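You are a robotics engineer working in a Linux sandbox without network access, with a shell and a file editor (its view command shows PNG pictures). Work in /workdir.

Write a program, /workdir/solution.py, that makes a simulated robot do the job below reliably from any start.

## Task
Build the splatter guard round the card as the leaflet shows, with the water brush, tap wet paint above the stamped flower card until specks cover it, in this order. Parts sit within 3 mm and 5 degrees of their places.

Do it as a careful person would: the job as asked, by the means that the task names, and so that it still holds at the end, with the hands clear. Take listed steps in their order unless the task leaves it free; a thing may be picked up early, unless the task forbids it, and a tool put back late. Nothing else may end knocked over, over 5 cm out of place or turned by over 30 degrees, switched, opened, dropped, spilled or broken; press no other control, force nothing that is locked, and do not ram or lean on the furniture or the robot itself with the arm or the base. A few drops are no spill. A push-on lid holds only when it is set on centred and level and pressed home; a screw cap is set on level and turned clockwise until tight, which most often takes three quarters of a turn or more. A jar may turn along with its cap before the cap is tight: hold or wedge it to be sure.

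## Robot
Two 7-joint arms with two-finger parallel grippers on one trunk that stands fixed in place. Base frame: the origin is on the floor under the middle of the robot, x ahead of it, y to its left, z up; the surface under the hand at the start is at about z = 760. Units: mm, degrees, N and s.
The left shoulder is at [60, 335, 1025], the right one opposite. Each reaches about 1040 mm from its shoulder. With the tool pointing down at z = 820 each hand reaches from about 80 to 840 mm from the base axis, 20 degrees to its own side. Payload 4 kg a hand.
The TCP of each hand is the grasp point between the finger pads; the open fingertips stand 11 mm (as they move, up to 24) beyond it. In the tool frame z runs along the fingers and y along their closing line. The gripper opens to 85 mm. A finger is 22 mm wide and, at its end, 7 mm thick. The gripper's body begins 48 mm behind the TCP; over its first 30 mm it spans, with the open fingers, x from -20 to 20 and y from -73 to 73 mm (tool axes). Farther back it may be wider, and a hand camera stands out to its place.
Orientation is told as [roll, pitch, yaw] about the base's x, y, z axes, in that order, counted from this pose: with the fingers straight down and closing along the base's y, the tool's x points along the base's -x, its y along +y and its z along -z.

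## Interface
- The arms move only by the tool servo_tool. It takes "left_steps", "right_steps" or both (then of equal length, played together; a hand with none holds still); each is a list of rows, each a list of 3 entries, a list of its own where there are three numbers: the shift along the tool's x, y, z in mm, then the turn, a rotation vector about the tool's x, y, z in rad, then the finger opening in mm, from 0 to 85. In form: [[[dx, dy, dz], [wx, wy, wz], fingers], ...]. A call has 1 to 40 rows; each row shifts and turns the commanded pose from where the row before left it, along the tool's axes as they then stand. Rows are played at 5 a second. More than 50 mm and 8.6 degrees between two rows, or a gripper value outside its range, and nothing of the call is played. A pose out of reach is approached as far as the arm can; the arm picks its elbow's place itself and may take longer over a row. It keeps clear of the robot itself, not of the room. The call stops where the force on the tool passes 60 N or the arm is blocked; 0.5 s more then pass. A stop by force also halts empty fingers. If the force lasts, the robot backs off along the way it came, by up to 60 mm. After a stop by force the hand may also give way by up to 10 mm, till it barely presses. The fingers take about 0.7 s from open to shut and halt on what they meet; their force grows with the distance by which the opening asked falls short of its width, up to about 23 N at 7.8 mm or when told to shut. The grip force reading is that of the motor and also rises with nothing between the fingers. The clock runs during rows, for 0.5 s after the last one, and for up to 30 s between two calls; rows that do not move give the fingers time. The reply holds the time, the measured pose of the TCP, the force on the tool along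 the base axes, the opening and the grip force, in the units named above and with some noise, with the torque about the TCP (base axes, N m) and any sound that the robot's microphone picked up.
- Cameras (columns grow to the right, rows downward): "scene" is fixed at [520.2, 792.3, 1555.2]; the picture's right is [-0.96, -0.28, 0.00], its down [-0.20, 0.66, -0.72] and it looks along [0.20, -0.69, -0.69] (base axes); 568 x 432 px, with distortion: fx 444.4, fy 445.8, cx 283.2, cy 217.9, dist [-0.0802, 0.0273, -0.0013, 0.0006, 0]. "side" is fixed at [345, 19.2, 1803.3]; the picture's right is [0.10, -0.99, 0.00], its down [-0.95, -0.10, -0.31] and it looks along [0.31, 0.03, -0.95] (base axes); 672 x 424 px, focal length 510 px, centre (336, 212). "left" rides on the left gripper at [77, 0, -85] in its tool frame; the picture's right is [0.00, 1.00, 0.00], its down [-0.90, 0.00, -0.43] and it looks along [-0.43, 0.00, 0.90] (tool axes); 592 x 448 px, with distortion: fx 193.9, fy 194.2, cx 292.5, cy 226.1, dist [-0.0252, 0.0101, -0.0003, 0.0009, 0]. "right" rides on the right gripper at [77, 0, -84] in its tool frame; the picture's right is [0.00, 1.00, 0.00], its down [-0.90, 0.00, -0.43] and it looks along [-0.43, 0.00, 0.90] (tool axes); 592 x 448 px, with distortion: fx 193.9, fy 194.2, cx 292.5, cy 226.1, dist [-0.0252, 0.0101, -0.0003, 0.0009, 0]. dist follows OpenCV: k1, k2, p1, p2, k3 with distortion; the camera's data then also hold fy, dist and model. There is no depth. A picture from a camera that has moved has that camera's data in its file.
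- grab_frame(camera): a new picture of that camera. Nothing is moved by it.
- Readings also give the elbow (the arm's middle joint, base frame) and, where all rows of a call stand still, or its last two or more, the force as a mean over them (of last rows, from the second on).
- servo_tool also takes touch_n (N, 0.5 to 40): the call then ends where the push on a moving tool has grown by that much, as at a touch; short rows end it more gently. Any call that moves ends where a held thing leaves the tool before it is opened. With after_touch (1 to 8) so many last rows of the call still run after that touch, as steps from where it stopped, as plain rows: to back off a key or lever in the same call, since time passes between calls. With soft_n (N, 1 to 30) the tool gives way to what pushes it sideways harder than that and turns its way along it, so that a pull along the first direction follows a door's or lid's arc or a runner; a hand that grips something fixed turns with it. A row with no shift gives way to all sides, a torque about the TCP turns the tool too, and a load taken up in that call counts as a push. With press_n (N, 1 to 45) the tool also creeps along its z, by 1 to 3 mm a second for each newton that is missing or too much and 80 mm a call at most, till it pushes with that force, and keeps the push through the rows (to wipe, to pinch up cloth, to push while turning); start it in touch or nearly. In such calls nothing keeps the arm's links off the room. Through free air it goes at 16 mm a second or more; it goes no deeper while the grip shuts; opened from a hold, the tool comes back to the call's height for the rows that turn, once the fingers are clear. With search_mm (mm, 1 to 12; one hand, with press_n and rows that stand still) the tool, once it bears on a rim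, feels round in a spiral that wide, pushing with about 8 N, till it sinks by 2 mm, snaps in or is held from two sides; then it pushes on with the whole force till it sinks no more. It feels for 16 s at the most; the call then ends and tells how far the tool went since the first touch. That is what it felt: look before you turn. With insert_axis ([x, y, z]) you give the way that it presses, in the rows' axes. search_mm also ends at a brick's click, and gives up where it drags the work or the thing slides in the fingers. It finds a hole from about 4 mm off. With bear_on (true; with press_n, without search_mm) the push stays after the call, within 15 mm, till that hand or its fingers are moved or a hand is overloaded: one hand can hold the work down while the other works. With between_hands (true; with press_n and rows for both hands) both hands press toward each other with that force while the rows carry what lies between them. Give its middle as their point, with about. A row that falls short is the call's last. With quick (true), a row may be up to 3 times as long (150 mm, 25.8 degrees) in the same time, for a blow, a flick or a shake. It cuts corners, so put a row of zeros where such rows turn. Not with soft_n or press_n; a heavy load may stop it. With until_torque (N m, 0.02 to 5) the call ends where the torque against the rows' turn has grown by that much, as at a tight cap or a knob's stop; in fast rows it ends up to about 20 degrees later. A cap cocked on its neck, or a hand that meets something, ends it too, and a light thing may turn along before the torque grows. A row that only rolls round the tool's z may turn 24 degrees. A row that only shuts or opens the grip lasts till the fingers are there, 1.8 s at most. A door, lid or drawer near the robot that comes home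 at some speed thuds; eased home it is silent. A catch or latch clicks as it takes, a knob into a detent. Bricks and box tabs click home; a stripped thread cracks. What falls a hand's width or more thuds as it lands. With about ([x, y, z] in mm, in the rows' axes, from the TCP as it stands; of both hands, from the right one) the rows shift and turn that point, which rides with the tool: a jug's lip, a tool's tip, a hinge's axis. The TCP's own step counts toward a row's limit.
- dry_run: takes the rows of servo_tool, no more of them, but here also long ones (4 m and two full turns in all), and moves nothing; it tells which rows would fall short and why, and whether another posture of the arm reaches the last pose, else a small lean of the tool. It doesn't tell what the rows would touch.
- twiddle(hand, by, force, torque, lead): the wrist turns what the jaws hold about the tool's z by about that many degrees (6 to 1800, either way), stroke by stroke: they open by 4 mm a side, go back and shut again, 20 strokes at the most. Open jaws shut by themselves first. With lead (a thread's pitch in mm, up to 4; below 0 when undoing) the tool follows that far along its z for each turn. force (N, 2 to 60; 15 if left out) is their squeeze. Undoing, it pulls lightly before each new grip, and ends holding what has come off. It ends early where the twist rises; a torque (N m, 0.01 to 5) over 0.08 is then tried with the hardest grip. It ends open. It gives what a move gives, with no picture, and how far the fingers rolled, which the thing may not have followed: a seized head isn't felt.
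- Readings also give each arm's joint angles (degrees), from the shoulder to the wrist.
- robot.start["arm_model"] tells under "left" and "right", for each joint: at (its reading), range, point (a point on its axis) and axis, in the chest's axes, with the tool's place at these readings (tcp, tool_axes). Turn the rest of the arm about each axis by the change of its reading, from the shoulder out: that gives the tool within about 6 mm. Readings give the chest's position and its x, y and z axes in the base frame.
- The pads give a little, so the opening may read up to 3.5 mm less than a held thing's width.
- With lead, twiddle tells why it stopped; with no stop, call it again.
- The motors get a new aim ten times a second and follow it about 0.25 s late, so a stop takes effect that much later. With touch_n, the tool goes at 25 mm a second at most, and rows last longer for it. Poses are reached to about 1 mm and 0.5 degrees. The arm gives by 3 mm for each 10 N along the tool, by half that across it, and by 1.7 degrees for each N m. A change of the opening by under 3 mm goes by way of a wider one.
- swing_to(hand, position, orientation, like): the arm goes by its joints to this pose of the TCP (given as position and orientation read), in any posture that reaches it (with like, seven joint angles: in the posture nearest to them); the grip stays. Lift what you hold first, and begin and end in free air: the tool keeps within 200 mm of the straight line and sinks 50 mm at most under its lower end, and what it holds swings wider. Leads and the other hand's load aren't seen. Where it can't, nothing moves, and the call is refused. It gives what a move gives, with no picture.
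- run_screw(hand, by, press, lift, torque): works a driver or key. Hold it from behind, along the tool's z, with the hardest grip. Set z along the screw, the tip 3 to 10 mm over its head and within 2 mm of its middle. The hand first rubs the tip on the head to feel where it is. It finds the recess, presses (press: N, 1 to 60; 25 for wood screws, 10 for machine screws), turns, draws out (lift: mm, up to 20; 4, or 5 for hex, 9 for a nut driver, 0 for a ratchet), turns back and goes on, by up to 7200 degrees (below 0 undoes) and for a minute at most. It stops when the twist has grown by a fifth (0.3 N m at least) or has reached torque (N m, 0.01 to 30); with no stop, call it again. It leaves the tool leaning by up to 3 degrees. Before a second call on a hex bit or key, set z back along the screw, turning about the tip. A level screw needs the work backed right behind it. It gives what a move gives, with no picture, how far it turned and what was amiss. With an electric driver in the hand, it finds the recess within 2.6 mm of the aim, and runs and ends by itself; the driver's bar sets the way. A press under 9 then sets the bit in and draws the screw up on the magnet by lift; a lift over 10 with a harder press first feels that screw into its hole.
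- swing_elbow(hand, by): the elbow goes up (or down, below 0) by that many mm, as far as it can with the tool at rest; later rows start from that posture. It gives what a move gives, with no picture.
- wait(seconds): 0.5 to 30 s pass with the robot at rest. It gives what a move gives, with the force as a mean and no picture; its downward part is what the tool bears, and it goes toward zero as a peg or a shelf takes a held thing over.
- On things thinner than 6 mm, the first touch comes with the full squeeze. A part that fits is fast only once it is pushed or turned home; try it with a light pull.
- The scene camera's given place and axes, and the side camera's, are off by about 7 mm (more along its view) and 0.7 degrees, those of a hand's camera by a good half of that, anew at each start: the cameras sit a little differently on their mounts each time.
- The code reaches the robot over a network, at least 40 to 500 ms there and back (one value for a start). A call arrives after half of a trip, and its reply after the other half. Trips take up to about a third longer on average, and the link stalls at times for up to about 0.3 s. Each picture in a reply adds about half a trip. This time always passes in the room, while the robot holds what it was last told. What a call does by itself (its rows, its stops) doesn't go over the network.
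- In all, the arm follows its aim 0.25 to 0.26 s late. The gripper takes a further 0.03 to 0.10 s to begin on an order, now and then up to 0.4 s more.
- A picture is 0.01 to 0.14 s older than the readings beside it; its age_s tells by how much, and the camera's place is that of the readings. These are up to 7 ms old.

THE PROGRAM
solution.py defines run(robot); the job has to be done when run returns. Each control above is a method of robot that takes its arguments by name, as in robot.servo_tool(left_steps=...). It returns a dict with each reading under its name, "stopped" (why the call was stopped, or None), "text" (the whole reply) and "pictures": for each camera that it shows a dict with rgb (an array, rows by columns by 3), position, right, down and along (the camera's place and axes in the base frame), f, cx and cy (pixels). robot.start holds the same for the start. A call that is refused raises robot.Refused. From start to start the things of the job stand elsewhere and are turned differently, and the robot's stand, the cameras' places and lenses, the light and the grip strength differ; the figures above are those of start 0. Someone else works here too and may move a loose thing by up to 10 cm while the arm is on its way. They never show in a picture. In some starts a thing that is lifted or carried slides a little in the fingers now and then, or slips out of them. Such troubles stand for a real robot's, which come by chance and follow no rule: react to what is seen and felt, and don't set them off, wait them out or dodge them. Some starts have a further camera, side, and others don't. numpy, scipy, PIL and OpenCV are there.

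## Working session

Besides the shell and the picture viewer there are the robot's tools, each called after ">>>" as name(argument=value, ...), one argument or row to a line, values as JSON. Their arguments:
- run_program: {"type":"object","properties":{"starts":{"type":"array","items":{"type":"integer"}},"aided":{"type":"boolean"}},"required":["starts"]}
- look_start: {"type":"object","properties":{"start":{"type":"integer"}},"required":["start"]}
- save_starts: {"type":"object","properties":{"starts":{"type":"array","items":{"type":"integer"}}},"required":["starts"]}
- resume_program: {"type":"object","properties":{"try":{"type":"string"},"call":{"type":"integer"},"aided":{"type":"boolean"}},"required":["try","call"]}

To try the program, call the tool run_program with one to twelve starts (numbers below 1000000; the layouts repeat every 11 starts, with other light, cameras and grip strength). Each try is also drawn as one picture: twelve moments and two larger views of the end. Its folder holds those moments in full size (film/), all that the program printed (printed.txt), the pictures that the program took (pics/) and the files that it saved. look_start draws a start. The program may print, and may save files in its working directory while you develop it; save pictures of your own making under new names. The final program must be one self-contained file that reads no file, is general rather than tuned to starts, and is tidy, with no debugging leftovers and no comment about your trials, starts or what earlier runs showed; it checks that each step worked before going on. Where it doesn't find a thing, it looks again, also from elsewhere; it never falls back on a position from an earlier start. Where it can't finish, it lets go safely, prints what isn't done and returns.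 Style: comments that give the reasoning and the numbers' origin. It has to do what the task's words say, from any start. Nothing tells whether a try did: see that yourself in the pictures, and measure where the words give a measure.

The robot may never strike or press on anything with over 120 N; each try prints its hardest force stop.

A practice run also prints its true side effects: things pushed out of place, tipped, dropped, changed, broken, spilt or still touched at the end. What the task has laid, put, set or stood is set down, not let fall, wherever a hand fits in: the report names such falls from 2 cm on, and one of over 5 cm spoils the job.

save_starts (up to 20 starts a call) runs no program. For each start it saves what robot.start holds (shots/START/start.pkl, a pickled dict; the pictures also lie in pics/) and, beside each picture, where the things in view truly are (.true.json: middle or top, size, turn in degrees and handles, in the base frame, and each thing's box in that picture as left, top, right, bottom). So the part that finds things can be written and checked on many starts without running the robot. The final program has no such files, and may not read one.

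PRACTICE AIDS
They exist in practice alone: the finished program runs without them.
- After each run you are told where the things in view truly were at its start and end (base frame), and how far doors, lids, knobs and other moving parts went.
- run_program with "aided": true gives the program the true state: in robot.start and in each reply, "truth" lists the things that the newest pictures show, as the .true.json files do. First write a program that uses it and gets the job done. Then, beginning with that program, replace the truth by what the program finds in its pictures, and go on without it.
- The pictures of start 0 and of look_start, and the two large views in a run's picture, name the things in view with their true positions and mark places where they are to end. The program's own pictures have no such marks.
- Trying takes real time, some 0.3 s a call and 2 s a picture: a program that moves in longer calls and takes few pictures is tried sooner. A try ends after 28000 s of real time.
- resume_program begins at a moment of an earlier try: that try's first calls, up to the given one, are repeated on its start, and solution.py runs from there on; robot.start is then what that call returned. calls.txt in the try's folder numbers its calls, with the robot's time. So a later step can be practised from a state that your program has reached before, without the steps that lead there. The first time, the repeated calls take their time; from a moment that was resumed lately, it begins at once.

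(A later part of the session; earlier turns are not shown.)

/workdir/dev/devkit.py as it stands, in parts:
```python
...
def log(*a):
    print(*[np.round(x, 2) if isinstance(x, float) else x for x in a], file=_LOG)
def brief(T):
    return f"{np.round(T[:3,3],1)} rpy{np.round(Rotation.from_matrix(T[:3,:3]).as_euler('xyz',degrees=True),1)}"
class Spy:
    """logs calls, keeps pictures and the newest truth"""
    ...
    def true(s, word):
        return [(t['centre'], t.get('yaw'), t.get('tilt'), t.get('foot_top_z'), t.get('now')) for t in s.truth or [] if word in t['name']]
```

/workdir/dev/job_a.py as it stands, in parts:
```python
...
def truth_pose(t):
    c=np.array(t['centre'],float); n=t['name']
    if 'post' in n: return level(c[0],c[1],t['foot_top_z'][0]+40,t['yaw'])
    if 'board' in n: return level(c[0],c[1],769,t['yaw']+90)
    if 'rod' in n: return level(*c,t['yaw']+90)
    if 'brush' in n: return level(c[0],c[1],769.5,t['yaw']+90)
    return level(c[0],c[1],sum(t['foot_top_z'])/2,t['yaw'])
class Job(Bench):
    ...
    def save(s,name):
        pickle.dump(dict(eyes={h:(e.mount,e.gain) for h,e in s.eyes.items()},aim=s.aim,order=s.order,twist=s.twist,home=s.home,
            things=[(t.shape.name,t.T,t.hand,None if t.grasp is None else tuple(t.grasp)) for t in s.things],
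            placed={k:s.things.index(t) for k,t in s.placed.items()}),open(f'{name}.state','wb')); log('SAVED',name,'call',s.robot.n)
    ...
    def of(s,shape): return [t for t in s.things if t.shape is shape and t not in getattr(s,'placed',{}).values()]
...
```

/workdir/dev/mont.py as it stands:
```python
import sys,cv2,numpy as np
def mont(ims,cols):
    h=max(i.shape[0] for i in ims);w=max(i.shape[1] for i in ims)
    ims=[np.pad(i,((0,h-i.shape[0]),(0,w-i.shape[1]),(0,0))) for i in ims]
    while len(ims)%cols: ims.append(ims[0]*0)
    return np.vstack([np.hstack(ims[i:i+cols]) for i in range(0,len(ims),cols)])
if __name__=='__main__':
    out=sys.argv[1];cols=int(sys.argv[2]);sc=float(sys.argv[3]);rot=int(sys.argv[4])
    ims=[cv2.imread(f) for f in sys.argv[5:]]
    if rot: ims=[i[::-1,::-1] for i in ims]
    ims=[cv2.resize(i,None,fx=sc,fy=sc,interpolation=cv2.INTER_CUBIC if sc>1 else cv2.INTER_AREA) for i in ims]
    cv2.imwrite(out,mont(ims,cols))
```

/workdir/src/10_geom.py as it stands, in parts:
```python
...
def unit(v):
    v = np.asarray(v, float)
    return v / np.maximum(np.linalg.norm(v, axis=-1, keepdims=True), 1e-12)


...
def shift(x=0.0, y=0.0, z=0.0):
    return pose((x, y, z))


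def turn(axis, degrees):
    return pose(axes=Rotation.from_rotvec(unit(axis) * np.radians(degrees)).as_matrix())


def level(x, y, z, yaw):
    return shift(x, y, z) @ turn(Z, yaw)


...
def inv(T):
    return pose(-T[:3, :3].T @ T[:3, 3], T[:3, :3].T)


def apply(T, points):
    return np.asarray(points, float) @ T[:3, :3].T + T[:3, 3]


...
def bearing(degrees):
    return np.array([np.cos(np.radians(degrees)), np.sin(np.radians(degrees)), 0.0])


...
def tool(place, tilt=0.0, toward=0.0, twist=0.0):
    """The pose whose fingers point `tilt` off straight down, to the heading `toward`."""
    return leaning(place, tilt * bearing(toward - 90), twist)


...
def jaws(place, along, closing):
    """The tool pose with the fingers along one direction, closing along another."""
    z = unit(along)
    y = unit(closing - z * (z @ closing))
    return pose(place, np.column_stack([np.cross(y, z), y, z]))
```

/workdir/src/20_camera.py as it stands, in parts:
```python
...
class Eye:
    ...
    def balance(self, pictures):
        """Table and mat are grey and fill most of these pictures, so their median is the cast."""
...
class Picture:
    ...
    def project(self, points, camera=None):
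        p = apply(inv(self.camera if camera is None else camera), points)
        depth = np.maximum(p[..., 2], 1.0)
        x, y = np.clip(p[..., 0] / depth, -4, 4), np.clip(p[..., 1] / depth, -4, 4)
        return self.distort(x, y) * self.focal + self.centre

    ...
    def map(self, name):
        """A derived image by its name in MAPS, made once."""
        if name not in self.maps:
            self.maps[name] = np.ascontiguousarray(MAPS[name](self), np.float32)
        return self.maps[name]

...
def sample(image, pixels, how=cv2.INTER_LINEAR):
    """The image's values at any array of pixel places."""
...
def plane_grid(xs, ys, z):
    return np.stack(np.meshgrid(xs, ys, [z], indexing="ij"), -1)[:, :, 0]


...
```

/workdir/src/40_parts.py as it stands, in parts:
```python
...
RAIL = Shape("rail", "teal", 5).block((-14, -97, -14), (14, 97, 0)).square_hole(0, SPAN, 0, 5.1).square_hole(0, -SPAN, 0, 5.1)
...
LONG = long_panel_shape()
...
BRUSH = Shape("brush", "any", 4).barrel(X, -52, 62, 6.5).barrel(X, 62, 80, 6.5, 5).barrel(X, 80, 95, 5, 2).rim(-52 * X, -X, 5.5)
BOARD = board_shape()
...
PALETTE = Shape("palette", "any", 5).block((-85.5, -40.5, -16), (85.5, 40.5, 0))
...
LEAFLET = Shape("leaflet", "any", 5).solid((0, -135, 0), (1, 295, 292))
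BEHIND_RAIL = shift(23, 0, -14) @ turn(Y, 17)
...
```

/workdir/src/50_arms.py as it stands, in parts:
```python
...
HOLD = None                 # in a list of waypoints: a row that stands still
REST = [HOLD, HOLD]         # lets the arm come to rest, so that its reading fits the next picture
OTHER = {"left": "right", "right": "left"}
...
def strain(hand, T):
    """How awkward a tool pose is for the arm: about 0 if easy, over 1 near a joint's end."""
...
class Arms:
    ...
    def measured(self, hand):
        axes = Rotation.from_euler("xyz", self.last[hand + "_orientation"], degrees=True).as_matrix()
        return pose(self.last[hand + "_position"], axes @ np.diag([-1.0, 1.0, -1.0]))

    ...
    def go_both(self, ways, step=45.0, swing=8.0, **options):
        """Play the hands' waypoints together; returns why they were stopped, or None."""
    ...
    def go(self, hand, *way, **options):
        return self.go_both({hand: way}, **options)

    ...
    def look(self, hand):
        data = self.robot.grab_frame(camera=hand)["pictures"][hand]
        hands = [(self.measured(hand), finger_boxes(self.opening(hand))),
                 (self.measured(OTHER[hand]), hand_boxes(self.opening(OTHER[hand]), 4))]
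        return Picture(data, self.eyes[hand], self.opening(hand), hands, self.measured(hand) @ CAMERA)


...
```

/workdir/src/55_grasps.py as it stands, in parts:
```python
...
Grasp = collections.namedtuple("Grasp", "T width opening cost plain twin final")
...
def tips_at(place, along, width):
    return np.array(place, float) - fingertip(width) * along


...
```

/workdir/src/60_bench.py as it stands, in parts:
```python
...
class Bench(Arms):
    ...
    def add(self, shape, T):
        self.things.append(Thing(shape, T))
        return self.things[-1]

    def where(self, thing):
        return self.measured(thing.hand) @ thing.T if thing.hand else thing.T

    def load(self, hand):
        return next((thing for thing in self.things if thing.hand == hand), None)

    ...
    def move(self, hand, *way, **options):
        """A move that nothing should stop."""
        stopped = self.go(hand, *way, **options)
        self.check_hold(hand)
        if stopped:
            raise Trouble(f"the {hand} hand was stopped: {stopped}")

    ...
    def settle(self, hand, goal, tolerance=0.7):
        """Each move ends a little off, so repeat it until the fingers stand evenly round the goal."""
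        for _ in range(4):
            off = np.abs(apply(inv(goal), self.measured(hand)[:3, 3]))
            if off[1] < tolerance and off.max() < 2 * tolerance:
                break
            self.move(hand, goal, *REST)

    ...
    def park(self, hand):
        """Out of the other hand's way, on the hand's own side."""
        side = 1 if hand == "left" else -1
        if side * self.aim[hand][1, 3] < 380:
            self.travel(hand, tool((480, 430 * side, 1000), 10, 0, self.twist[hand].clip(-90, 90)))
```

```bash
cd /workdir; cat dev/job_a.py dev/br.py dev/main_a.py dev/devkit.py dev/mk.sh dev/l.sh
```

```text
VIEWS = [(-90, 25, 0, 30, -20, 960), (170, 0, 0, 0, 0, 1000), (100, 30, 0, -40, -30, 920), (70, 30, 90, 0, -40, 980), (20, 35, 90, 0, -60, 900), (0, 35, -90, 0, 80, 950), (-50, 30, -30, -20, 40, 890)]
def truth_pose(t):
    c=np.array(t['centre'],float); n=t['name']
    if 'post' in n: return level(c[0],c[1],t['foot_top_z'][0]+40,t['yaw'])
    if 'board' in n: return level(c[0],c[1],769,t['yaw']+90)
    if 'rod' in n: return level(*c,t['yaw']+90)
    if 'brush' in n: return level(c[0],c[1],769.5,t['yaw']+90)
    return level(c[0],c[1],sum(t['foot_top_z'])/2,t['yaw'])
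class Job(Bench):
    def survey(s):
        tr=s.robot.start['truth']; g=lambda w:[t for t in tr if w in t['name']]
        mat=np.array(g('cutting mat')[0]['centre'])
        s.home=level(mat[0]+75,mat[1]-71,777,0)
        s.rail=s.add(RAIL,s.home); s.leaflet=s.add(LEAFLET,s.home@BEHIND_RAIL); s.placed={}
        pics={h:[] for h in OTHER}; c={'left':apply(s.home,[-230,80,0]),'right':apply(s.home,[-230,-280,0])}
        for tw,tilt,tow,dx,dy,z in VIEWS[1:]+VIEWS[:1]:
            s.go_both({'left':[tool([c['left'][0]+dx,c['left'][1]+dy,z],tilt,tow,-tw)]+REST,'right':[tool([c['right'][0]+dx,c['right'][1]+dy,z+20],tilt,tow,tw)]+REST})
            for h in OTHER: pics[h].insert(0,s.look(h))
        for h in OTHER:
            s.eyes[h].balance(pics[h]); log('cal',h,calibrate(pics[h],c[h]+[40,0 if h=='left' else 150,0]),as_nudge(s.eyes[h].mount))
        s.board=s.add(BOARD,truth_pose(g('board')[0]))
        for w,sh in (('post',POST),('long',LONG),('short',SHORT),('brace',BRACE),('rod',ROD)):
            for t in g(w): s.add(sh,truth_pose(t))
        s.add(BRUSH,truth_pose([t for t in tr if t['name']=='water brush'][0]))
        s.add(JAR,s.home@shift(24,-329,-17)); s.add(PALETTE,s.home@level(-156,256,2,-55))
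        s.refit(s.rail,pics['left'],(3,3,.1,.1,.1,2)); s.home=s.rail.T
        for t in s.things[2:-2]: s.refit(t,pics['left']+pics['right'],(2,2,.2,.1,.1,2),(3,2,1))
    def save(s,name):
        pickle.dump(dict(eyes={h:(e.mount,e.gain) for h,e in s.eyes.items()},aim=s.aim,order=s.order,twist=s.twist,home=s.home,
            things=[(t.shape.name,t.T,t.hand,None if t.grasp is None else tuple(t.grasp)) for t in s.things],
            placed={k:s.things.index(t) for k,t in s.placed.items()}),open(f'{name}.state','wb')); log('SAVED',name,'call',s.robot.n)
    def restore(s,f):
        d=pickle.load(open(f,'rb')); sh={x.name:x for x in globals().values() if isinstance(x,Shape)}
        for h,e in s.eyes.items(): e.mount,e.gain=d['eyes'][h]
        s.aim,s.order,s.twist,s.home=d['aim'],d['order'],d['twist'],d['home']
        for n,T,h,g in d['things']:
            t=s.add(sh[n],T); t.hand=h; t.grasp=Grasp(*g) if isinstance(g,tuple) else None
        s.rail,s.board=s.of(RAIL)[0],s.of(BOARD)[0]; s.placed={k:s.things[i] for k,i in d['placed'].items()}
    def of(s,shape): return [t for t in s.things if t.shape is shape and t not in getattr(s,'placed',{}).values()]
    def guard(s): return [(RAIL,np.eye(4))]+[(t.shape,PLACES[k]) for k,t in s.placed.items()]
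    def see_guard(s,pics):
        mine=[s.rail,*s.placed.values()]
        T,sc=fit(s.guard(),s.rail.T,pics[:1],(2,2,.2,.1,.1,1),(3,1.5,1),s.screens(*mine))
        log('  guard',brief(T),as_nudge(inv(s.rail.T)@T),sc); s.rail.T=T
        for k,t in s.placed.items(): t.T=T@PLACES[k]
        for p in pics[1:]:
            U,sc=fit(s.guard(),T,[p],(1.5,1.5,1.5,.2,.2,.2),(3,1.5,1),s.screens(*mine)); log('  reg',as_nudge(inv(T)@U),sc)
            p.stated=T@inv(U)@p.stated
    def bring(s,name,thing,depth,above=0):
        target=s.rail.T@shift(z=above)@PLACES[name]; pts=s.obstacles('left',thing,other_hand=False)
        s.fetch(thing,lambda g:s.fitness('left',target@g.plain,g,pts,depth+20-above))
        s.travel('left',shift(z=depth+15)@s.rail.T@PLACES[name]@inv(thing.T))
    def inspect(s,thing,pics):
        edge=thing.grasp.width>50 or thing.shape is BRACE
        T,sc=fit(thing.shape,s.where(thing),pics,(1,.1,1,1 if edge else .1,1,.1),(3,1.5,1),s.screens(thing),s.measured(thing.hand)[:3,:3])
        log('  inspect',thing.shape.name,brief(T),as_nudge(inv(s.where(thing))@T),sc,s.robot.true(thing.shape.name.split()[0]))
        if apart(T,s.where(thing))[0]>1.2 or thing.shape is not POST: thing.T=inv(s.measured(thing.hand))@T
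    def height(s,name,thing): return (inv(s.rail.T@PLACES[name])@s.where(thing))[2,3]
    def seat(s,name,thing,depth,stop=0,force=6,back=0):
        for dx,dy in [(0,0),(0,0),(-1,0),(1,0),(0,1),(0,-1),(-1,1),(1,-1),(1,1),(-1,-1),(2,0),(-2,0),(0,2),(0,-2)]:
            s.move('left',shift(dx-back,dy,depth+3)@s.rail.T@PLACES[name]@inv(thing.T),HOLD,step=6)
            s.touch('left',(0,0,-10),force); log('  peck',dx,dy,s.height(name,thing)-depth,as_nudge(inv(s.rail.T@PLACES[name])@s.where(thing)))
            if s.height(name,thing)<depth-3.5: break
        else: raise Trouble('no seat')
        s.touch('left',(0,0,stop-s.height(name,thing)-(3 if stop==0 else 0)),force,12); log('  down',s.height(name,thing))
    def release(s,hand,back=50):
        t=s.load(hand); t.T,t.hand=s.where(t),None
        s.move(hand,t.grasp.opening,HOLD,s.aim[hand]@shift(z=-back),*REST,step=12)
    def watch(s):
        s.travel('right',viewing(apply(s.rail.T,[0,0,40]),260,60,55,55),85)
    def post(s,name):
        post=max(s.of(POST),key=lambda t:t.T[1,3])
        s.bring(name,post,10); p=[s.look('left')]; s.inspect(post,p); s.seat(name,post,10); s.release('left')
        s.placed[name]=post; s.see_guard([s.look('left')]); log(s.robot.true('post'),s.robot.true('rail'))
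    def lower_back(s,t):
        R=s.rail.T; T=s.aim['left']; side=-np.sign(T[2,1])
        lip=np.array([0,side*42.5,fingertip(85)])
        def at(x,z,pitch):
            U=R@turn(Y,pitch)@inv(R)@T
            return shift(*(apply(R,[x,0,z])-apply(U,lip)))@U
        t.T,t.hand=R@PLACES['back'],None
        s.move('left',68,76,shift(x=4)@T,85,HOLD,step=4)
        s.move('left',at(6,12,20),HOLD,step=6,swing=3); pass
        s.move('left',at(-15,12,20),step=5); s.move('left',at(-60,40,20),*REST); pass
    def push(s,point,newtons=12,tilt=30):
        yaw=heading(s.rail.T[:3,0]); T=tool((0,0,0),tilt,yaw,yaw)
        T=shift(*(apply(s.rail.T,point)-apply(T,[4,0,fingertip(0)])))@T
        s.move('left',0); s.travel('left',shift(z=25)@T)
        s.touch('left',(0,0,-30),4,12); log('push touch',(s.measured('left')-T)[:3,3]); s.press('left',newtons); log('push',(s.measured('left')-T)[:3,3]); s.look('left')
        s.step('left',(0,0,30),*REST,step=15)
    def side(s,name):
        t=max(s.of(LONG),key=lambda t:t.T[1,3]); s.bring(name,t,60)
        for k in range(2):
            p=[s.look('left')]; s.see_guard(p); s.inspect(t,p)
            if not k: s.move('left',shift(0,0,64)@s.rail.T@PLACES[name]@inv(t.T),*REST,step=6)
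        s.seat(name,t,59,force=4,back=2.5,stop=3); s.step('left',(1.5,0,0)); s.touch('left',(0,0,-7),3); log(as_nudge(inv(s.rail.T@PLACES[name])@s.where(t))); s.release('left'); s.placed[name]=t
        s.see_guard([s.look('left')]); log(s.robot.true('long'),s.robot.true('rail'))
def tr(j,w='tuft'): log('   T',[{k:v for k,v in t.items() if k not in('box','size','moves','shut_open')} for t in j.robot.truth if w in t['name']])
def tip(t,p,h,a,at=107): return shift(*p)@turn(Z,h)@turn(Y,a)@shift(-at)@inv(t.T)
def see(j,t):
    p=j.look('left'); b,f=[np.array([x for x in j.robot.truth if x['name']==n][0]['centre']) for n in ('water brush','water brush tuft')]
    B=shift(*b)@turn(Z,heading(f-b))@turn(Y,angle(f-b,Z)-90); U=inv(j.measured('left'))@B
    v=as_nudge(inv(t.T)@U); t.T=t.T@nudge(v*[1,0,1,0,1,0]); log('slid',v,j.robot.true('rod')); return p
def specks(p,rod=(695,278)):
    g=plane_grid(np.arange(639,848,.5),np.arange(238,318,.5),763.4)
    b=sample(p.map('balanced'),p.project(g),cv2.INTER_CUBIC); l=cv2.GaussianBlur(np.log(np.maximum(b,1)+6),(0,0),1.0)
    k=np.ones((13,13),np.uint8); hat=cv2.morphologyEx(l,cv2.MORPH_BLACKHAT,k)
    pink=l[...,0]-l[...,1]; big=cv2.dilate(cv2.morphologyEx((pink>np.median(pink)+.12).astype(np.uint8),cv2.MORPH_OPEN,np.ones((11,11),np.uint8)),np.ones((21,21),np.uint8))
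    sc=hat[...,1]-.9*hat[...,0]
    m=(sc>.035)&(sc==cv2.dilate(sc,np.ones((5,5),np.uint8)))&(big==0)
    return np.c_[g[m][:,:2]-rod,sc[m]*100]
OLD=[np.zeros((0,3))]
def news(p):
    s=specks(p); new=[q for q in s if not len(OLD[0]) or np.linalg.norm(OLD[0][:,:2]-q[:2],axis=1).min()>1.5]
    OLD[0]=np.vstack([OLD[0],*new]) if new else OLD[0]
    log('  specks',len(s),'new',[tuple(int(round(v)) for v in q) for q in new])
def knock(t,rod,up,x=75,h=0,a=0,roll=0,y=0):
    return shift(*rod)@shift(0,y,11.5/np.cos(np.radians(a))+up)@turn(Z,h)@turn(Y,a)@turn(X,roll)@shift(-x)@inv(t.T)
def see(j,t,hand='left'):
    p=j.look(hand); g=lambda n:[np.array(x['centre']) for x in j.robot.truth if x['name']==n]
    b,f=g('water brush'),g('water brush tuft') or g('water brush head')
    if b and f:
        L=inv(j.measured('left')); b,f=apply(L,b[0]),apply(L,f[0]); d=unit(f-b)
        log('  in hand: at pads z',b[2]-d[2]*b[0]/d[0],'grip x',-b[0]/d[0],'angle',np.degrees(np.arcsin(d[2])))
    return p
def bell(t,p,u,h=-50,a=70,at=67):
    B=shift(*p)@turn(Z,h+180)@turn(Y,a)@shift(-107); L=B@inv(t.T); s=L[:3,2]
    R=jaws(apply(B,[at,0,0]),np.cos(.26)*bearing(h+90)+np.sin(.26)*B[:3,0],s)@shift(z=4)
    return {'left':shift(*(u*s))@L,'right':shift(*(-u*s))@R}
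def ring(j,t,p,n,S=48,**k):
    c=bell(t,p,0,**k); out=shift(z=20)@c['right']@shift(z=-130)
    j.go_both({'left':[shift(z=20)@c['left'],c['left']],'right':[out]})
    j.go('right',c['right'],*REST)
    ways={h:[bell(t,p,S/2,**k)[h],HOLD] for h in OTHER}
    for i in range(n):
        for h in OTHER: ways[h]+=[bell(t,p,S/2*(-1)**(i+1),**k)[h],HOLD]
    for h in OTHER: ways[h]+=[c[h],*REST]
    j.go_both(ways,step=49.9); see(j,t,'right')
    j.go('right',out); j.go('left',tool((715,278,915),0,0,0),*REST); log('ring',p-[695,278,763],n,S); news(j.look('left'))
def dip(j,t,n=4):
    pal=j.of(PALETTE)[0]
    def dab(x,y,z):
        p=apply(pal.T,[x,y,0]); p[2]=z; return tip(t,p,190,55)
    j.travel('left',dab(-11,27,790))
    j.move('left',10,10,0,0,*REST); j.look('left')
    j.move('left',*[dab(-11+d,27,768.5) for d in (-2,2)*n],dab(-11,27,790),*REST,step=10); j.look('left')
    j.move('left',dab(-11,27,870))
def specks(p,rod=(695,278)):
    g=plane_grid(np.arange(639,848,.5),np.arange(238,318,.5),763.4); at=p.project(g)
    b=sample(p.map('balanced'),at,cv2.INTER_CUBIC); l=cv2.GaussianBlur(np.log(np.maximum(b,1)+6),(0,0),1.0)
    k=np.ones((13,13),np.uint8); hat=cv2.morphologyEx(l,cv2.MORPH_BLACKHAT,k)
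    pink=l[...,0]-l[...,1]; blot=cv2.morphologyEx(((pink>np.median(pink)+.12)&(l[...,2]>l[...,1]-.1)).astype(np.uint8),cv2.MORPH_OPEN,np.ones((9,9),np.uint8))
    n,lab,st,cen=cv2.connectedComponentsWithStats(blot); log('  blots',[(int(639+c[1]/2-rod[0]),int(238+c[0]/2-rod[1]),int(np.sqrt(a/np.pi))) for c,a in zip(cen[1:],st[1:,4]) if a<1500])
    hid=~p.shows(at)|ray_hits(p.place,g.reshape(-1,3),np.array([[[689,170,817],[701,390,829.]]])).reshape(blot.shape)|ray_hits(apply(inv(p.hands[0][0]),p.place),apply(inv(p.hands[0][0]),g.reshape(-1,3)),np.array([[[-140,-7,10],[35,7,26.]]])).reshape(blot.shape)
    big=cv2.dilate(blot,np.ones((21,21),np.uint8))|cv2.dilate(hid.astype(np.uint8),np.ones((9,9),np.uint8))
    sc=hat[...,1]-.9*hat[...,0]
    m=(sc>.035)&(sc==cv2.dilate(sc,np.ones((5,5),np.uint8)))&(big==0)
    return np.c_[g[m][:,:2]-rod,sc[m]*100]
def tuftcol(j,t,p):
    q=p.project(apply(j.where(t),[[98,0,0],[100,0,0]])); u,v=q.mean(0).round().astype(int); b=p.map('balanced')[v-14:v+15,u-20:u+21]
    cv2.imwrite(f'tuft{j.robot.n:03d}.png',np.clip(b,0,255).astype(np.uint8)[...,::-1])
    b=b.reshape(-1,3); r=np.log((b[:,0]+6)/(b[:,1]+6)); log('  tuft',b[np.argsort(-r)[:8]].mean(0).round())
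def ring(j,t,p,n,S=(75,75),**k):
    c=bell(t,p,0,**k); out=shift(z=20)@c['right']@shift(z=-130)
    j.go_both({'left':[shift(z=20)@c['left'],c['left']],'right':[out]})
    j.go('right',c['right'],*REST)
    ways={h:[bell(t,p,s/2*(-1)**i*(.6 if i in (0,n) else 1),**k)[h] for i in range(n+1)]+[c[h],*REST] for h,s in zip(OTHER,S)}
    j.go_both(ways,step=149.9,quick=True)
    j.go('right',c['right']@shift(z=-70),*REST); tuftcol(j,t,see(j,t,'right'))
    j.go('right',out); j.go('left',tool((660,278,925),10,0,0),*REST); log('ring',p-[695,278,763],n,S); news(j.look('left'))
def ring(j,t,p,n,S=(75,75),holds=2,**k):
    c=bell(t,p,0,**k); out=shift(z=20)@c['right']@shift(z=-130)
    j.go_both({'left':[shift(z=20)@c['left'],c['left']],'right':[out]})
    j.go('right',c['right'],*REST)
    j.go_both({h:[bell(t,p,s/2,**k)[h]] for h,s in zip(OTHER,S)},step=12)
    ways={h:[w for i in range(n) for w in [bell(t,p,-s/2*(-1)**i,**k)[h]]+[HOLD]*holds]+[c[h],*REST] for h,s in zip(OTHER,S)}
    j.go_both(ways,step=149.9,quick=True)
    j.go('right',c['right']@shift(z=-90,x=-30),*REST); tuftcol(j,t,see(j,t,'right'))
    j.go('right',out); j.go('left',tool((660,278,925),10,0,0),*REST); log('ring',p-[695,278,763],n,S); news(j.look('left'))
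def run(robot):
    j=Job(Spy(robot)); j.restore('/workdir/runs/036_start0/b.state'); j.resync('left')
    t=j.of(BRUSH)[0]; j.move('left',10,10)
    for x,n,S in ((730,2,52),(770,2,60),(750,2,70),(720,4,60),(780,8,60)): ring(j,t,np.array([x,278,860.]),n,(S,S))
    j.go('left',HOLD); j.save('c')

# ==== development only ====
import pickle, time, os
np.set_printoptions(precision=2, suppress=True, linewidth=200)
_LOG = open('log.txt', 'w', buffering=1)
def log(*a):
    print(*[np.round(x, 2) if isinstance(x, float) else x for x in a], file=_LOG)
def brief(T):
    return f"{np.round(T[:3,3],1)} rpy{np.round(Rotation.from_matrix(T[:3,:3]).as_euler('xyz',degrees=True),1)}"
class Spy:
    """logs calls, keeps pictures and the newest truth"""
    def __init__(s, robot):
        s.r, s.start, s.Refused, s.n, s.truth = robot, robot.start, robot.Refused, 0, robot.start.get('truth')
        s.read = robot.start; s.c0 = time.process_time()
    def __getattr__(s, name):
        def call(**kw):
            cpu = time.process_time() - s.c0
            r = getattr(s.r, name)(**kw); s.n += 1
            s.truth = r.get('truth', s.truth)
            if 't' in r:
                s.read = r
                hs = [h for h in OTHER if h + '_steps' in kw or kw.get('hand') == h] or ['left']
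                extra = {k: str(v)[:75 if k=='stopped' else 200] for k, v in r.items() if not k.startswith(('stopped in', 'left_', 'right_', 'chest', 'left joints', 'right joints')) and k not in ('text', 't', 'truth', 'pictures') and v}
                log(f"#{s.n} t{r['t']}", name if name != 'servo_tool' else '', *[f"{h[0].upper()}{len(kw.get(h+'_steps',[]))} {r[h+'_position']} F{r[h+'_force']} w{r[h+'_gripper_width']}" + (f" q{np.round(r[h+'_joint angles']).astype(int).tolist()}" if len(kw.get(h+'_steps',[]))>7 and 'touch_n' not in kw else '') for h in hs], {k: (np.round(np.array(v,float),2).tolist()) for k, v in kw.items() if 'steps' not in k and k!='hand'} or '', extra or '', f'cpu{cpu:.1f}' if cpu > 1 else '')
            elif name == 'grab_frame':
                pickle.dump(dict(r, read={k: v for k, v in s.read.items() if k not in ('pictures', 'truth')}), open(f'p{s.n:03d}.pkl', 'wb'))
                log(f"#{s.n} pic {kw['camera']}", f'cpu{cpu:.1f}' if cpu > 1 else '')
            elif 'fall short' in r['text']: log(f'#{s.n}', r['text'])
            s.c0 = time.process_time()
            return r
        return call
    def true(s, word):
        return [(t['centre'], t.get('yaw'), t.get('tilt'), t.get('foot_top_z'), t.get('now')) for t in s.truth or [] if word in t['name']]
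#!/bin/sh
# mk.sh file... : dev build
cd /workdir; cat src/[1-8]*.py dev/devkit.py "$@" > solution.py; python3 -m py_compile solution.py
#!/bin/sh
# last log, without plain calls
d=${D:-$(ls -d /workdir/runs/*/ | tail -1)}
grep -v "^#[0-9]* pic" $d/log.txt | grep "^[^#]\|stopped\|press_n\|sound\|reach\|short" | sed "s/'stopped': 'stopped in row \([0-9]*\) (\([a-z]*\) hand): the force on the tool changed[^']*'/touch row \1/" | cut -c1-${1:-230}
```

```bash
cd /workdir; cat dev/card.py dev/common.py dev/pics.py; ls runs/038_start0; python3 dev/card.py 038:10,19,28,37,46; dev/l.sh 250
```

```text
exec(open('/workdir/dev/common.py').read())
d,E=state('/workdir/runs/022_start0/c.state')
ims=[]
for a in sys.argv[1:]:
    run,ns=a.split(':')
    for n in ns.split(','):
        p=pic(run,int(n),E); g=plane_grid(np.arange(880,600,-.4),np.arange(360,190,-.4),763.4)
        im=np.clip(sample(p.map('balanced'),p.project(g),cv2.INTER_CUBIC)*1.15,0,255).astype(np.uint8)[...,::-1].copy()
        cv2.putText(im,run+':'+n,(3,14),0,.5,(0,255,255),1); ims.append(im)
if len(ims)>3: ims=[cv2.resize(i,None,fx=.7,fy=.7,interpolation=cv2.INTER_AREA) for i in ims]
show(ims,min(len(ims),5))
import pickle,time,sys,glob,os
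sys.path.insert(0,'/workdir/dev')
from mont import mont
for _f in sorted(glob.glob('/workdir/src/[1-8]*.py')): exec(compile(open(_f).read(),_f,'exec'))
np.set_printoptions(precision=2,suppress=True,linewidth=170)
def readpose(r,h): return pose(r[h+'_position'],Rotation.from_euler('xyz',r[h+'_orientation'],degrees=True).as_matrix()@np.diag([-1,1,-1.]))
def oldpic(f,eye):
    r=pickle.load(open(f,'rb'));h=list(r['pictures'])[0]
    if 'read' in r: return Picture(r['pictures'][h],eye,r['read'][h+'_gripper_width'],[(readpose(r['read'],k),hand_boxes(max(0,r['read'][k+'_gripper_width']),4)[:(-5 if k==h else 99)]) for k in SHOULDER],readpose(r['read'],h)@CAMERA)
    p=Picture(r['pictures'][h],eye,85);p.hands=[(p.stated@inv(CAMERA),finger_boxes(85))];return p
def draw(p,items,size=360,others=(),pad=12,centre=None,half=None):
    q=np.vstack([p.project(apply(T,s.edges[:,:3])) for s,T in items])
    q=np.clip(q,0,[591,447]);c=(q.min(0)+q.max(0))/2;r=(q.max(0)-q.min(0)).max()/2+pad
    if centre is not None: c=p.project(np.array(centre,float));r=half
    k=size/(2*r);M=np.array([[k,0,-(c[0]-r)*k],[0,k,-(c[1]-r)*k]])
    im=cv2.warpAffine(np.clip(p.map('balanced'),0,255).astype(np.uint8)[...,::-1].copy(),M,(size,size),flags=cv2.INTER_CUBIC)
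    for s,T in items:
        e,o=edges_in_view(s,T,p,others)
        for a,kind in zip(p.project(apply(T,e[:,:3]))@M[:,:2].T+M[:,2],e[:,12]): cv2.circle(im,(int(a[0]*8),int(a[1]*8)),7,(0,0,255) if kind!=2 else (0,255,0),-1,cv2.LINE_AA,3)
    return im
def log(*a): print(*[np.round(x, 2) if isinstance(x, float) else x for x in a])
def brief(T): return f"{np.round(T[:3,3],1)} rpy{np.round(Rotation.from_matrix(T[:3,:3]).as_euler('xyz',degrees=True),1)}"
def state(f):
    d=pickle.load(open(f,'rb')); E={h:Eye() for h in OTHER}
    for h in E: E[h].mount,E[h].gain=d['eyes'][h]
    return d,E
def pic(run,n,E):
    f=glob.glob(f'/workdir/runs/{run}*/p{n:03d}.pkl')[0]; r=pickle.load(open(f,'rb')); p=oldpic(f,E[list(r['pictures'])[0]]); p.truth=r.get('truth'); p.read=r['read']; return p
def show(ims,cols,name='a'):
    f=f'/workdir/view/{name}.png'
    if os.path.exists(f): os.remove(f)
    cv2.imwrite(f,mont(ims,cols))
class Fake:
    def __init__(s,read): s.start=read; s.n=0
def job(statefile,read,src='/workdir/dev/job_a.py'):
    exec(open(src).read(),globals()); j=Job(Fake(read)); j.restore(statefile); return j
exec(open('/workdir/dev/common.py').read())
# pics.py run cols x0 x1 y0 y1 zoom [numbers]
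run=sys.argv[1]; cols,x0,x1,y0,y1=map(int,sys.argv[2:7]); k=float(sys.argv[7])
R=glob.glob(f'/workdir/runs/{run}*')[0]
st=sorted(glob.glob(R+'/*.state')); E=state(st[-1])[1] if st else {h:Eye() for h in OTHER}
ns=list(map(int,sys.argv[8:])) or [int(os.path.basename(f)[1:-4]) for f in sorted(glob.glob(R+'/p*.pkl'))]
ims=[]
for n in ns:
    im=cv2.resize(np.clip(pic(run,n,E).map('balanced'),0,255).astype(np.uint8)[...,::-1][y0:y1,x0:x1],None,fx=k,fy=k,interpolation=cv2.INTER_CUBIC)
    cv2.putText(im,str(n),(3,14),0,.5,(0,255,255),1); ims.append(im)
show(ims,cols)
c.state
calls.txt
film
film.png
log.txt
p007.pkl
p010.pkl
p016.pkl
p019.pkl
p025.pkl
p028.pkl
p034.pkl
p037.pkl
p043.pkl
p046.pkl
pics
printed.txt
solution.py
tuft007.png
tuft016.png
tuft025.png
tuft034.png
tuft043.png
  in hand: at pads z 16.51 grip x -20.36 angle -10.49
  tuft [178. 178. 178.]
ring [35.  0. 97.] 2 (52, 52)
  blots []
  specks 0 new []
  in hand: at pads z 16.0 grip x -21.81 angle -16.96
  tuft [54. 41. 25.]
ring [75.  0. 97.] 2 (60, 60)
  blots []
  specks 0 new []
  in hand: at pads z 16.03 grip x -23.5 angle -20.32
  tuft [87. 88. 93.]
ring [55.  0. 97.] 2 (70, 70)
  blots [(52, 1, 10)]
  specks 1 new [(107, -16, 6)]
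  in hand: at pads z 16.23 grip x -26.14 angle -12.88
  tuft [139. 143. 156.]
ring [25.  0. 97.] 4 (60, 60)
  blots [(52, 1, 10)]
  specks 1 new []
  in hand: at pads z 12.98 grip x -32.19 angle -10.03
  tuft [73. 55. 35.]
ring [85.  0. 97.] 8 (60, 60)
  blots [(52, 1, 10)]
  specks 13 new [(52, 26, 4), (62, 40, 4), (65, 16, 5), (68, 26, 4), (72, 5, 4), (96, -22, 4), (96, -14, 5), (98, 22, 5), (101, -8, 5), (105, -13, 5), (112, 4, 5), (120, 14, 6)]
SAVED c call 47
```

View /workdir/view/a.png

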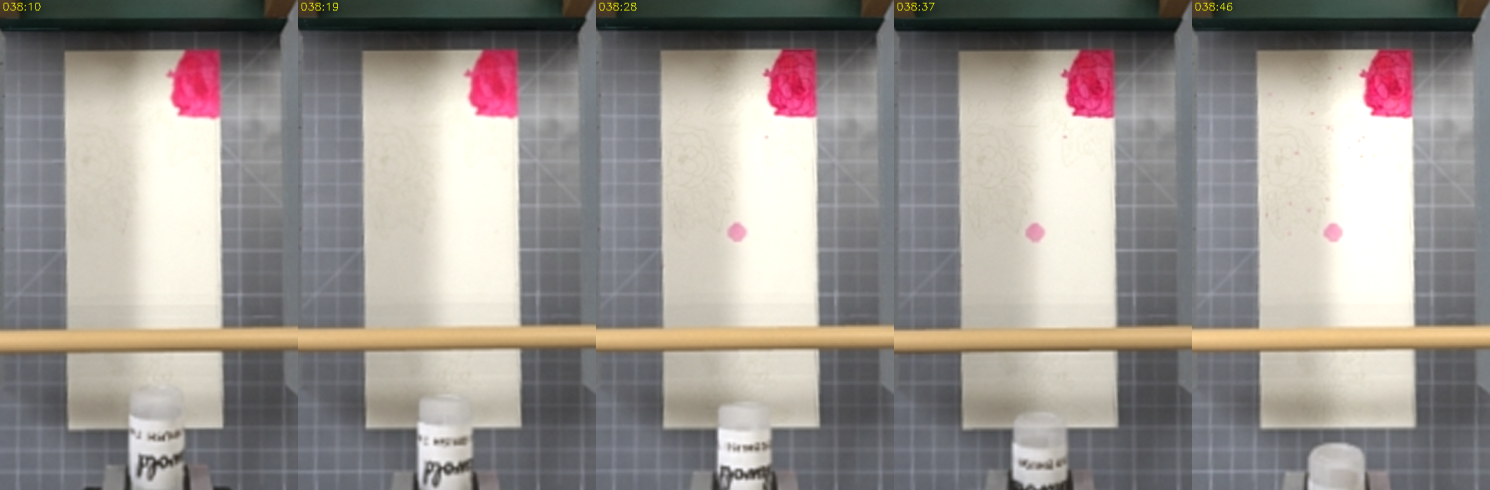

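View /workdir/runs/038_start0/film.png

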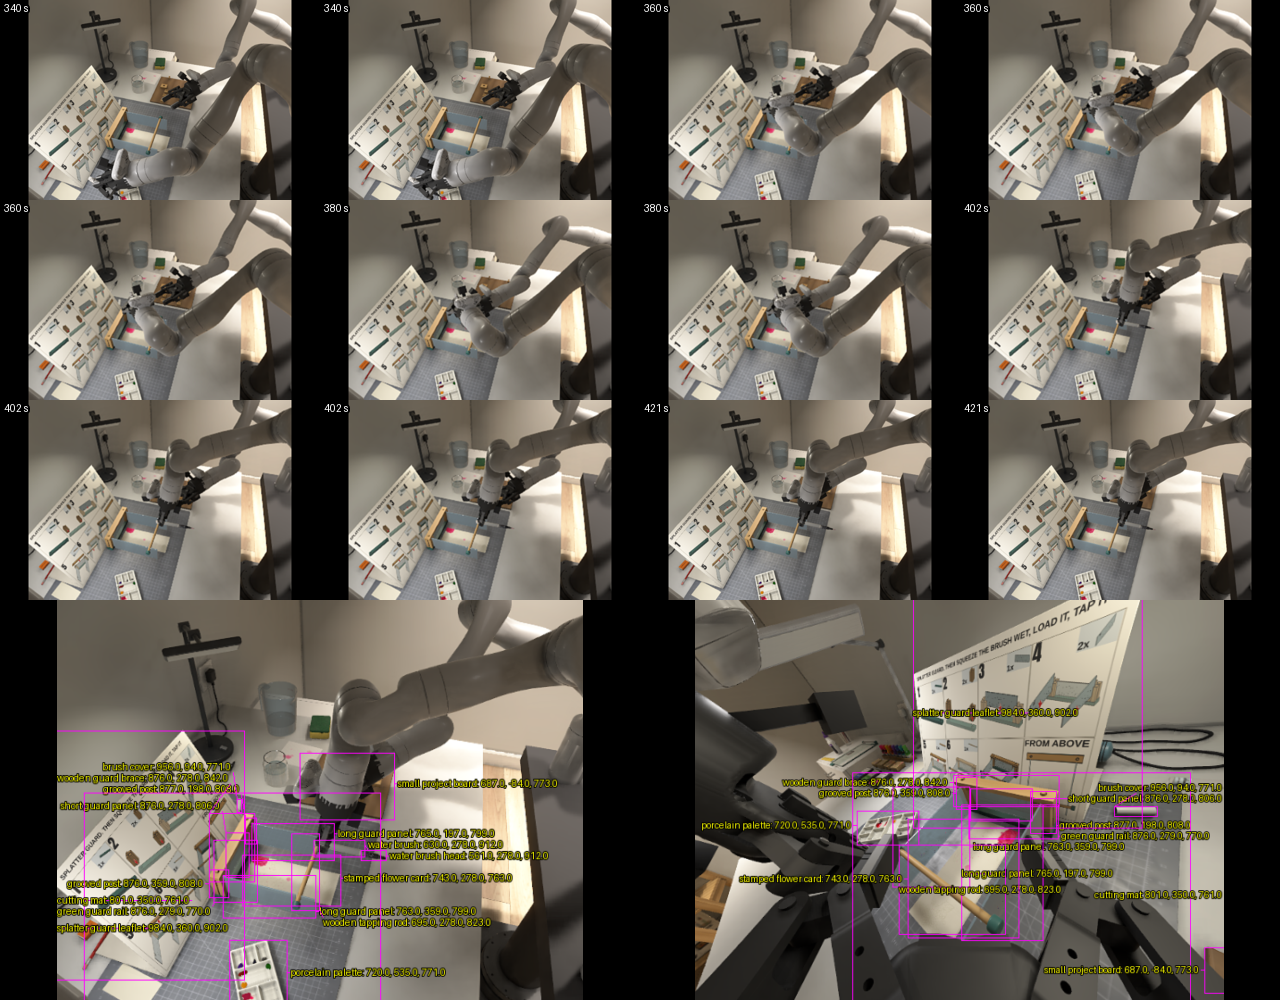

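```bash
cd /workdir; cat > dev/lab.py <<'EOF'
class Lab(Job):
    def setup(s):
        tr=s.robot.start['truth']; g=lambda w:[t for t in tr if w in t['name']]
        mat=np.array(g('cutting mat')[0]['centre'])
        s.home=level(mat[0]+75,mat[1]-71,777,0); s.placed={}
        s.rail=s.add(RAIL,s.home); s.add(LEAFLET,s.home@BEHIND_RAIL)
        s.board=s.add(BOARD,truth_pose(g('board')[0])); s.add(PALETTE,s.home@level(-156,256,2,-55))
        for t in g('long'): s.add(LONG,truth_pose(t))
        t=s.add(BRUSH,truth_pose([t for t in tr if t['name']=='water brush'][0]))
        if t.T[0,0]>0: t.T=t.T@turn(Z,180)
        for h in OTHER: s.eyes[h].balance([s.look(h)])
        s.park('right')
        G=jaws(tips_at((-20,0,-5),-Z,13),-Z,Y)
        if (t.T@G)[0,0]<0: G=G@turn(Z,180)
        T=t.T@G; s.move('left',shift(z=150)@T,30,shift(z=40)@T,*REST); s.move('left',T,*REST,step=10); s.settle('left',T)
        s.move('left',18,15,10,10,10); t.T=inv(G); t.hand='left'; t.grasp=Grasp(G,13,29,0,G,np.eye(4),True)
        s.move('left',shift(z=120)@T,*REST)
        s.view()
    def view(s,note=''):
        c=apply(s.home,[-133,-1,0])
        T=tool((c[0],c[1]+65,815),0,0,-90)
        s.go('left',shift(z=60)@T,T,*REST,quick=True,step=60,swing=18); p=s.look('left')
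        g=plane_grid(c[0]+np.arange(-102,102,.5),c[1]+np.arange(-39,39,.5),763.4); at=p.project(g)
        b=sample(p.map('balanced'),at,cv2.INTER_CUBIC); l=cv2.GaussianBlur(np.log(np.maximum(b,1)+6),(0,0),.8)
        G=plane_grid(c[0]+np.arange(125,-125,-.4),c[1]+np.arange(65,-65,-.4),763.4)
        cv2.imwrite(f'card{s.robot.n:03d}.png',np.clip(sample(p.map('balanced'),p.project(G),cv2.INTER_CUBIC),0,255).astype(np.uint8)[...,::-1])
        hat=cv2.morphologyEx(l,cv2.MORPH_BLACKHAT,np.ones((13,13),np.uint8))
        pink=l[...,0]-l[...,1]; blot=cv2.morphologyEx((pink>np.median(pink)+.1).astype(np.uint8),cv2.MORPH_OPEN,np.ones((9,9),np.uint8))
        n,lab,st,cen=cv2.connectedComponentsWithStats(blot); blots=[(int(q[1]/2-102),int(q[0]/2-39),int(np.sqrt(a/np.pi))) for q,a in zip(cen[1:],st[1:,4]) if a<1500]
        sc=hat[...,1]-.8*hat[...,0]
        m=(sc>.035)&(sc==cv2.dilate(sc,np.ones((5,5),np.uint8)))&(cv2.dilate(blot,np.ones((19,19),np.uint8))==0)
        now=np.c_[g[m][:,:2]-c[:2],sc[m]*100]; old=getattr(s,'old',np.zeros((0,3)))
        new=[q for q in now if not len(old) or np.linalg.norm(old[:,:2]-q[:2],axis=1).min()>1.5]; s.old=np.vstack([old,*new])
        log(note,'blots',blots,'all',len(now),'NEW',len(new),*(['mean',np.mean(new,0).round(),'sd',np.std(new,0).round()] if new else []),s.inhand())
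        s.go('left',shift(z=65)@T)
    def inhand(s):
        g=lambda n:[np.array(x['centre']) for x in s.robot.truth if x['name']==n]
        b,f=g('water brush'),g('water brush tuft') or g('water brush head')
        if not(b and f): return ''
        L=inv(s.measured('left')); b,f=apply(L,b[0]),apply(L,f[0]); d=unit(f-b); q=np.array([0,0,16])-b
        return f'grip {q@d:.1f} off {np.cross(d,q)[1]:.1f} angle {np.degrees(np.arcsin(d[2])):.0f}'
    def dip(s,squeeze=0,keep=False,n=6,where=(-11,27)):
        t=s.of(BRUSH)[0]; pal=s.of(PALETTE)[0]
        def dab(d,z):
            p=apply(pal.T,[where[0]+d,where[1],0]); p[2]=z; return shift(*p)@turn(Z,190)@turn(Y,55)@shift(-107)@inv(t.T)
        s.move('left',dab(0,850),dab(0,790),*REST)
        if squeeze is not None: s.move('left',10,10,squeeze,*REST,*REST,*([] if keep else [10,10]))
        s.move('left',*[dab(d,768.5) for d in (-2.5,2.5)*n],dab(0,790),*REST,step=10); s.look('left')
        s.move('left',dab(0,860))
    def rig(s,p,ul,ur,at):
        t=s.of(BRUSH)[0]; B=shift(*apply(s.home,[-133+p[0],p[1],-14+p[2]]))@turn(Z,180)@shift(-107)
        return {'left':shift(z=ul)@B@inv(t.T),'right':shift(z=ur)@jaws(apply(B,[at,0,0]),bearing(80),-Z)@shift(z=4)}
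    def fork(s,p,Sl,Sr,n=2,at=67,both=False):
        """positive S: brush goes down / fork goes up"""
        sg=np.sign(Sl+Sr); mid=s.rig(p,0,0,at); k=Sl/(Sl+Sr)
        a=s.rig(p,sg*36*k+sg*8,-sg*36*(1-k),at); b={'left':shift(z=-Sl)@a['left'],'right':shift(z=Sr)@a['right']}
        out=mid['right']@shift(z=-140)
        s.go_both({'left':[mid['left']],'right':[out]},quick=True,step=60,swing=15); s.go('right',mid['right'])
        s.go_both({h:[a[h]] for h in OTHER},step=15)
        back=1 if both else 6
        st=s.go_both({h:[b[h],HOLD,HOLD,*[shift(z=(a[h]-b[h])[2,3]*(i+1)/back)@b[h] for i in range(back)],HOLD,HOLD]*n+[mid[h],*REST] for h in OTHER},quick=True,step=149.95)
        s.go('right',20,85,out)
        s.view(f'fork {p} Sl {Sl} Sr {Sr} n {n} at {at} both {both} w {s.order["left"]} {st or ""}')
EOF
cat > dev/main_a.py <<'EOF'
def run(robot):
    j=Lab(Spy(robot)); j.setup()
    R=j.rig((0,0,120),0,0,67)['right']@shift(z=-140); log(brief(R),strain('right',R),strain('right',R@turn(Z,180)))
    j.move('right',shift(z=100)@R,shift(z=30)@R,*REST); j.save('a')
    j.dip(); j.save('b')
    for x,S in ((-70,90),(-25,105),(20,120),(65,145)): j.fork((x,0,150),S,0)
    j.go('left',HOLD); j.save('c')
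EOF
dev/mk.sh dev/job_a.py dev/lab.py dev/main_a.py; python3 - <<'EOF'
import pickle,json,glob
for f in glob.glob('/workdir/shots/3/pics/*scene*.true.json'):
    d=json.load(open(f)); d=d if isinstance(d,list) else d.get('things',d)
    for t in d:
        if any(w in t['name'] for w in('brush','long','post','board','card','palette')): print(t['name'],t['centre'],t.get('yaw'),t.get('foot_top_z'))
EOF
```

```text
grooved post [653.0, -344.0, 801.0] 88.0 [760.0, 843.0]
long guard panel [591.0, -85.0, 805.0] 0.0 [769.0, 842.0]
grooved post [608.0, -352.0, 801.0] -80.0 [760.0, 843.0]
long guard panel [591.0, -123.0, 805.0] 0.0 [769.0, 842.0]
water brush [610.0, 16.0, 770.0] 90.0 [762.0, 777.0]
stamped flower card [643.0, 178.0, 763.0] None None
small project board [587.0, -185.0, 773.0] -90.0 [760.0, 787.0]
water brush head [540.0, 16.0, 770.0] 90.0 [763.0, 776.0]
```

>>> run_program(
  starts=[3],
  aided=true,
)

```text
start 3: the program ran to its end; ended at 105 s after 49 calls; force stops 0; side effects: none; picture: runs/039_start3/film.png
truly, at the start (base frame, mm): grooved post middle [653.0, -344.0, 801.0], turned 88.0 degrees; long guard panel middle [591.0, -85.0, 805.0], turned 0.0 degrees; grooved post middle [608.0, -352.0, 801.0], turned -80.0 degrees; long guard panel middle [591.0, -123.0, 805.0], turned 0.0 degrees; short guard panel middle [587.0, -161.0, 798.0], turned 0.0 degrees; wooden guard brace middle [587.0, -250.0, 774.0], turned 0.0 degrees; wooden tapping rod middle [587.0, -286.0, 786.0], turned -90.0 degrees; water brush middle [610.0, 16.0, 770.0], turned 90.0 degrees; stamped flower card middle [643.0, 178.0, 763.0], its own corners [[535.0, 222.0, 763.0], [536.0, 133.0, 763.0], [752.0, 135.0, 763.0], [751.0, 223.0, 763.0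]], 100% lying open; small project board middle [587.0, -185.0, 773.0], turned -90.0 degrees; water brush head middle [540.0, 16.0, 770.0], turned 90.0 degrees; sponge middle [745.0, -425.0, 776.0]; paper towel middle [775.0, -280.0, 760.0], its own corners [[721.0, -219.0, 760.0], [710.0, -329.0, 760.0], [829.0, -341.0, 760.0], [840.0, -232.0, 760.0]], 100% lying open; cutting mat middle [701.0, 250.0, 761.0], turned -90.0 degrees; rinse jar middle [800.0, -150.0, 801.0], turned -90.0 degrees
truly, at the end (base frame, mm): grooved post middle [653.0, -344.0, 801.0], turned 88.0 degrees; long guard panel middle [591.0, -85.0, 805.0], turned 0.0 degrees; grooved post middle [608.0, -352.0, 801.0], turned -80.0 degrees; long guard panel middle [591.0, -123.0, 805.0], turned 0.0 degrees; short guard panel middle [587.0, -161.0, 798.0], turned 0.0 degrees; wooden guard brace middle [587.0, -250.0, 774.0], turned 0.0 degrees; wooden tapping rod middle [587.0, -286.0, 786.0], turned -90.0 degrees; water brush middle [641.0, 262.0, 868.0], turned 8.0 degrees; stamped flower card middle [643.0, 178.0, 763.0], its own corners [[535.0, 222.0, 763.0], [536.0, 133.0, 763.0], [752.0, 135.0, 763.0], [751.0, 223.0, 763.0]], 100% lying open; water brush head middle [641.0, 328.0, 890.0], turned 8.0 degrees; cutting mat middle [701.0, 250.0, 761.0], turned -90.0 degrees; green guard rail middle [776.0, 179.0, 770.0], turned -90.0 degrees; brush cover middle [856.0, -6.0, 771.0], turned 20.0 degrees; porcelain palette middle [620.0, 435.0, 771.0], turned -55.0 degrees; splatter guard leaflet middle [884.0, 260.0, 902.0], turned -90.0 degrees; rinse jar middle [800.0, -150.0, 801.0], turned -90.0 degrees
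truly, parts that move: heat tool switch slides from 0 (shut) to 8 (open) mm: 0 at the start, 0 to 0 on the way, 0 at the end
```

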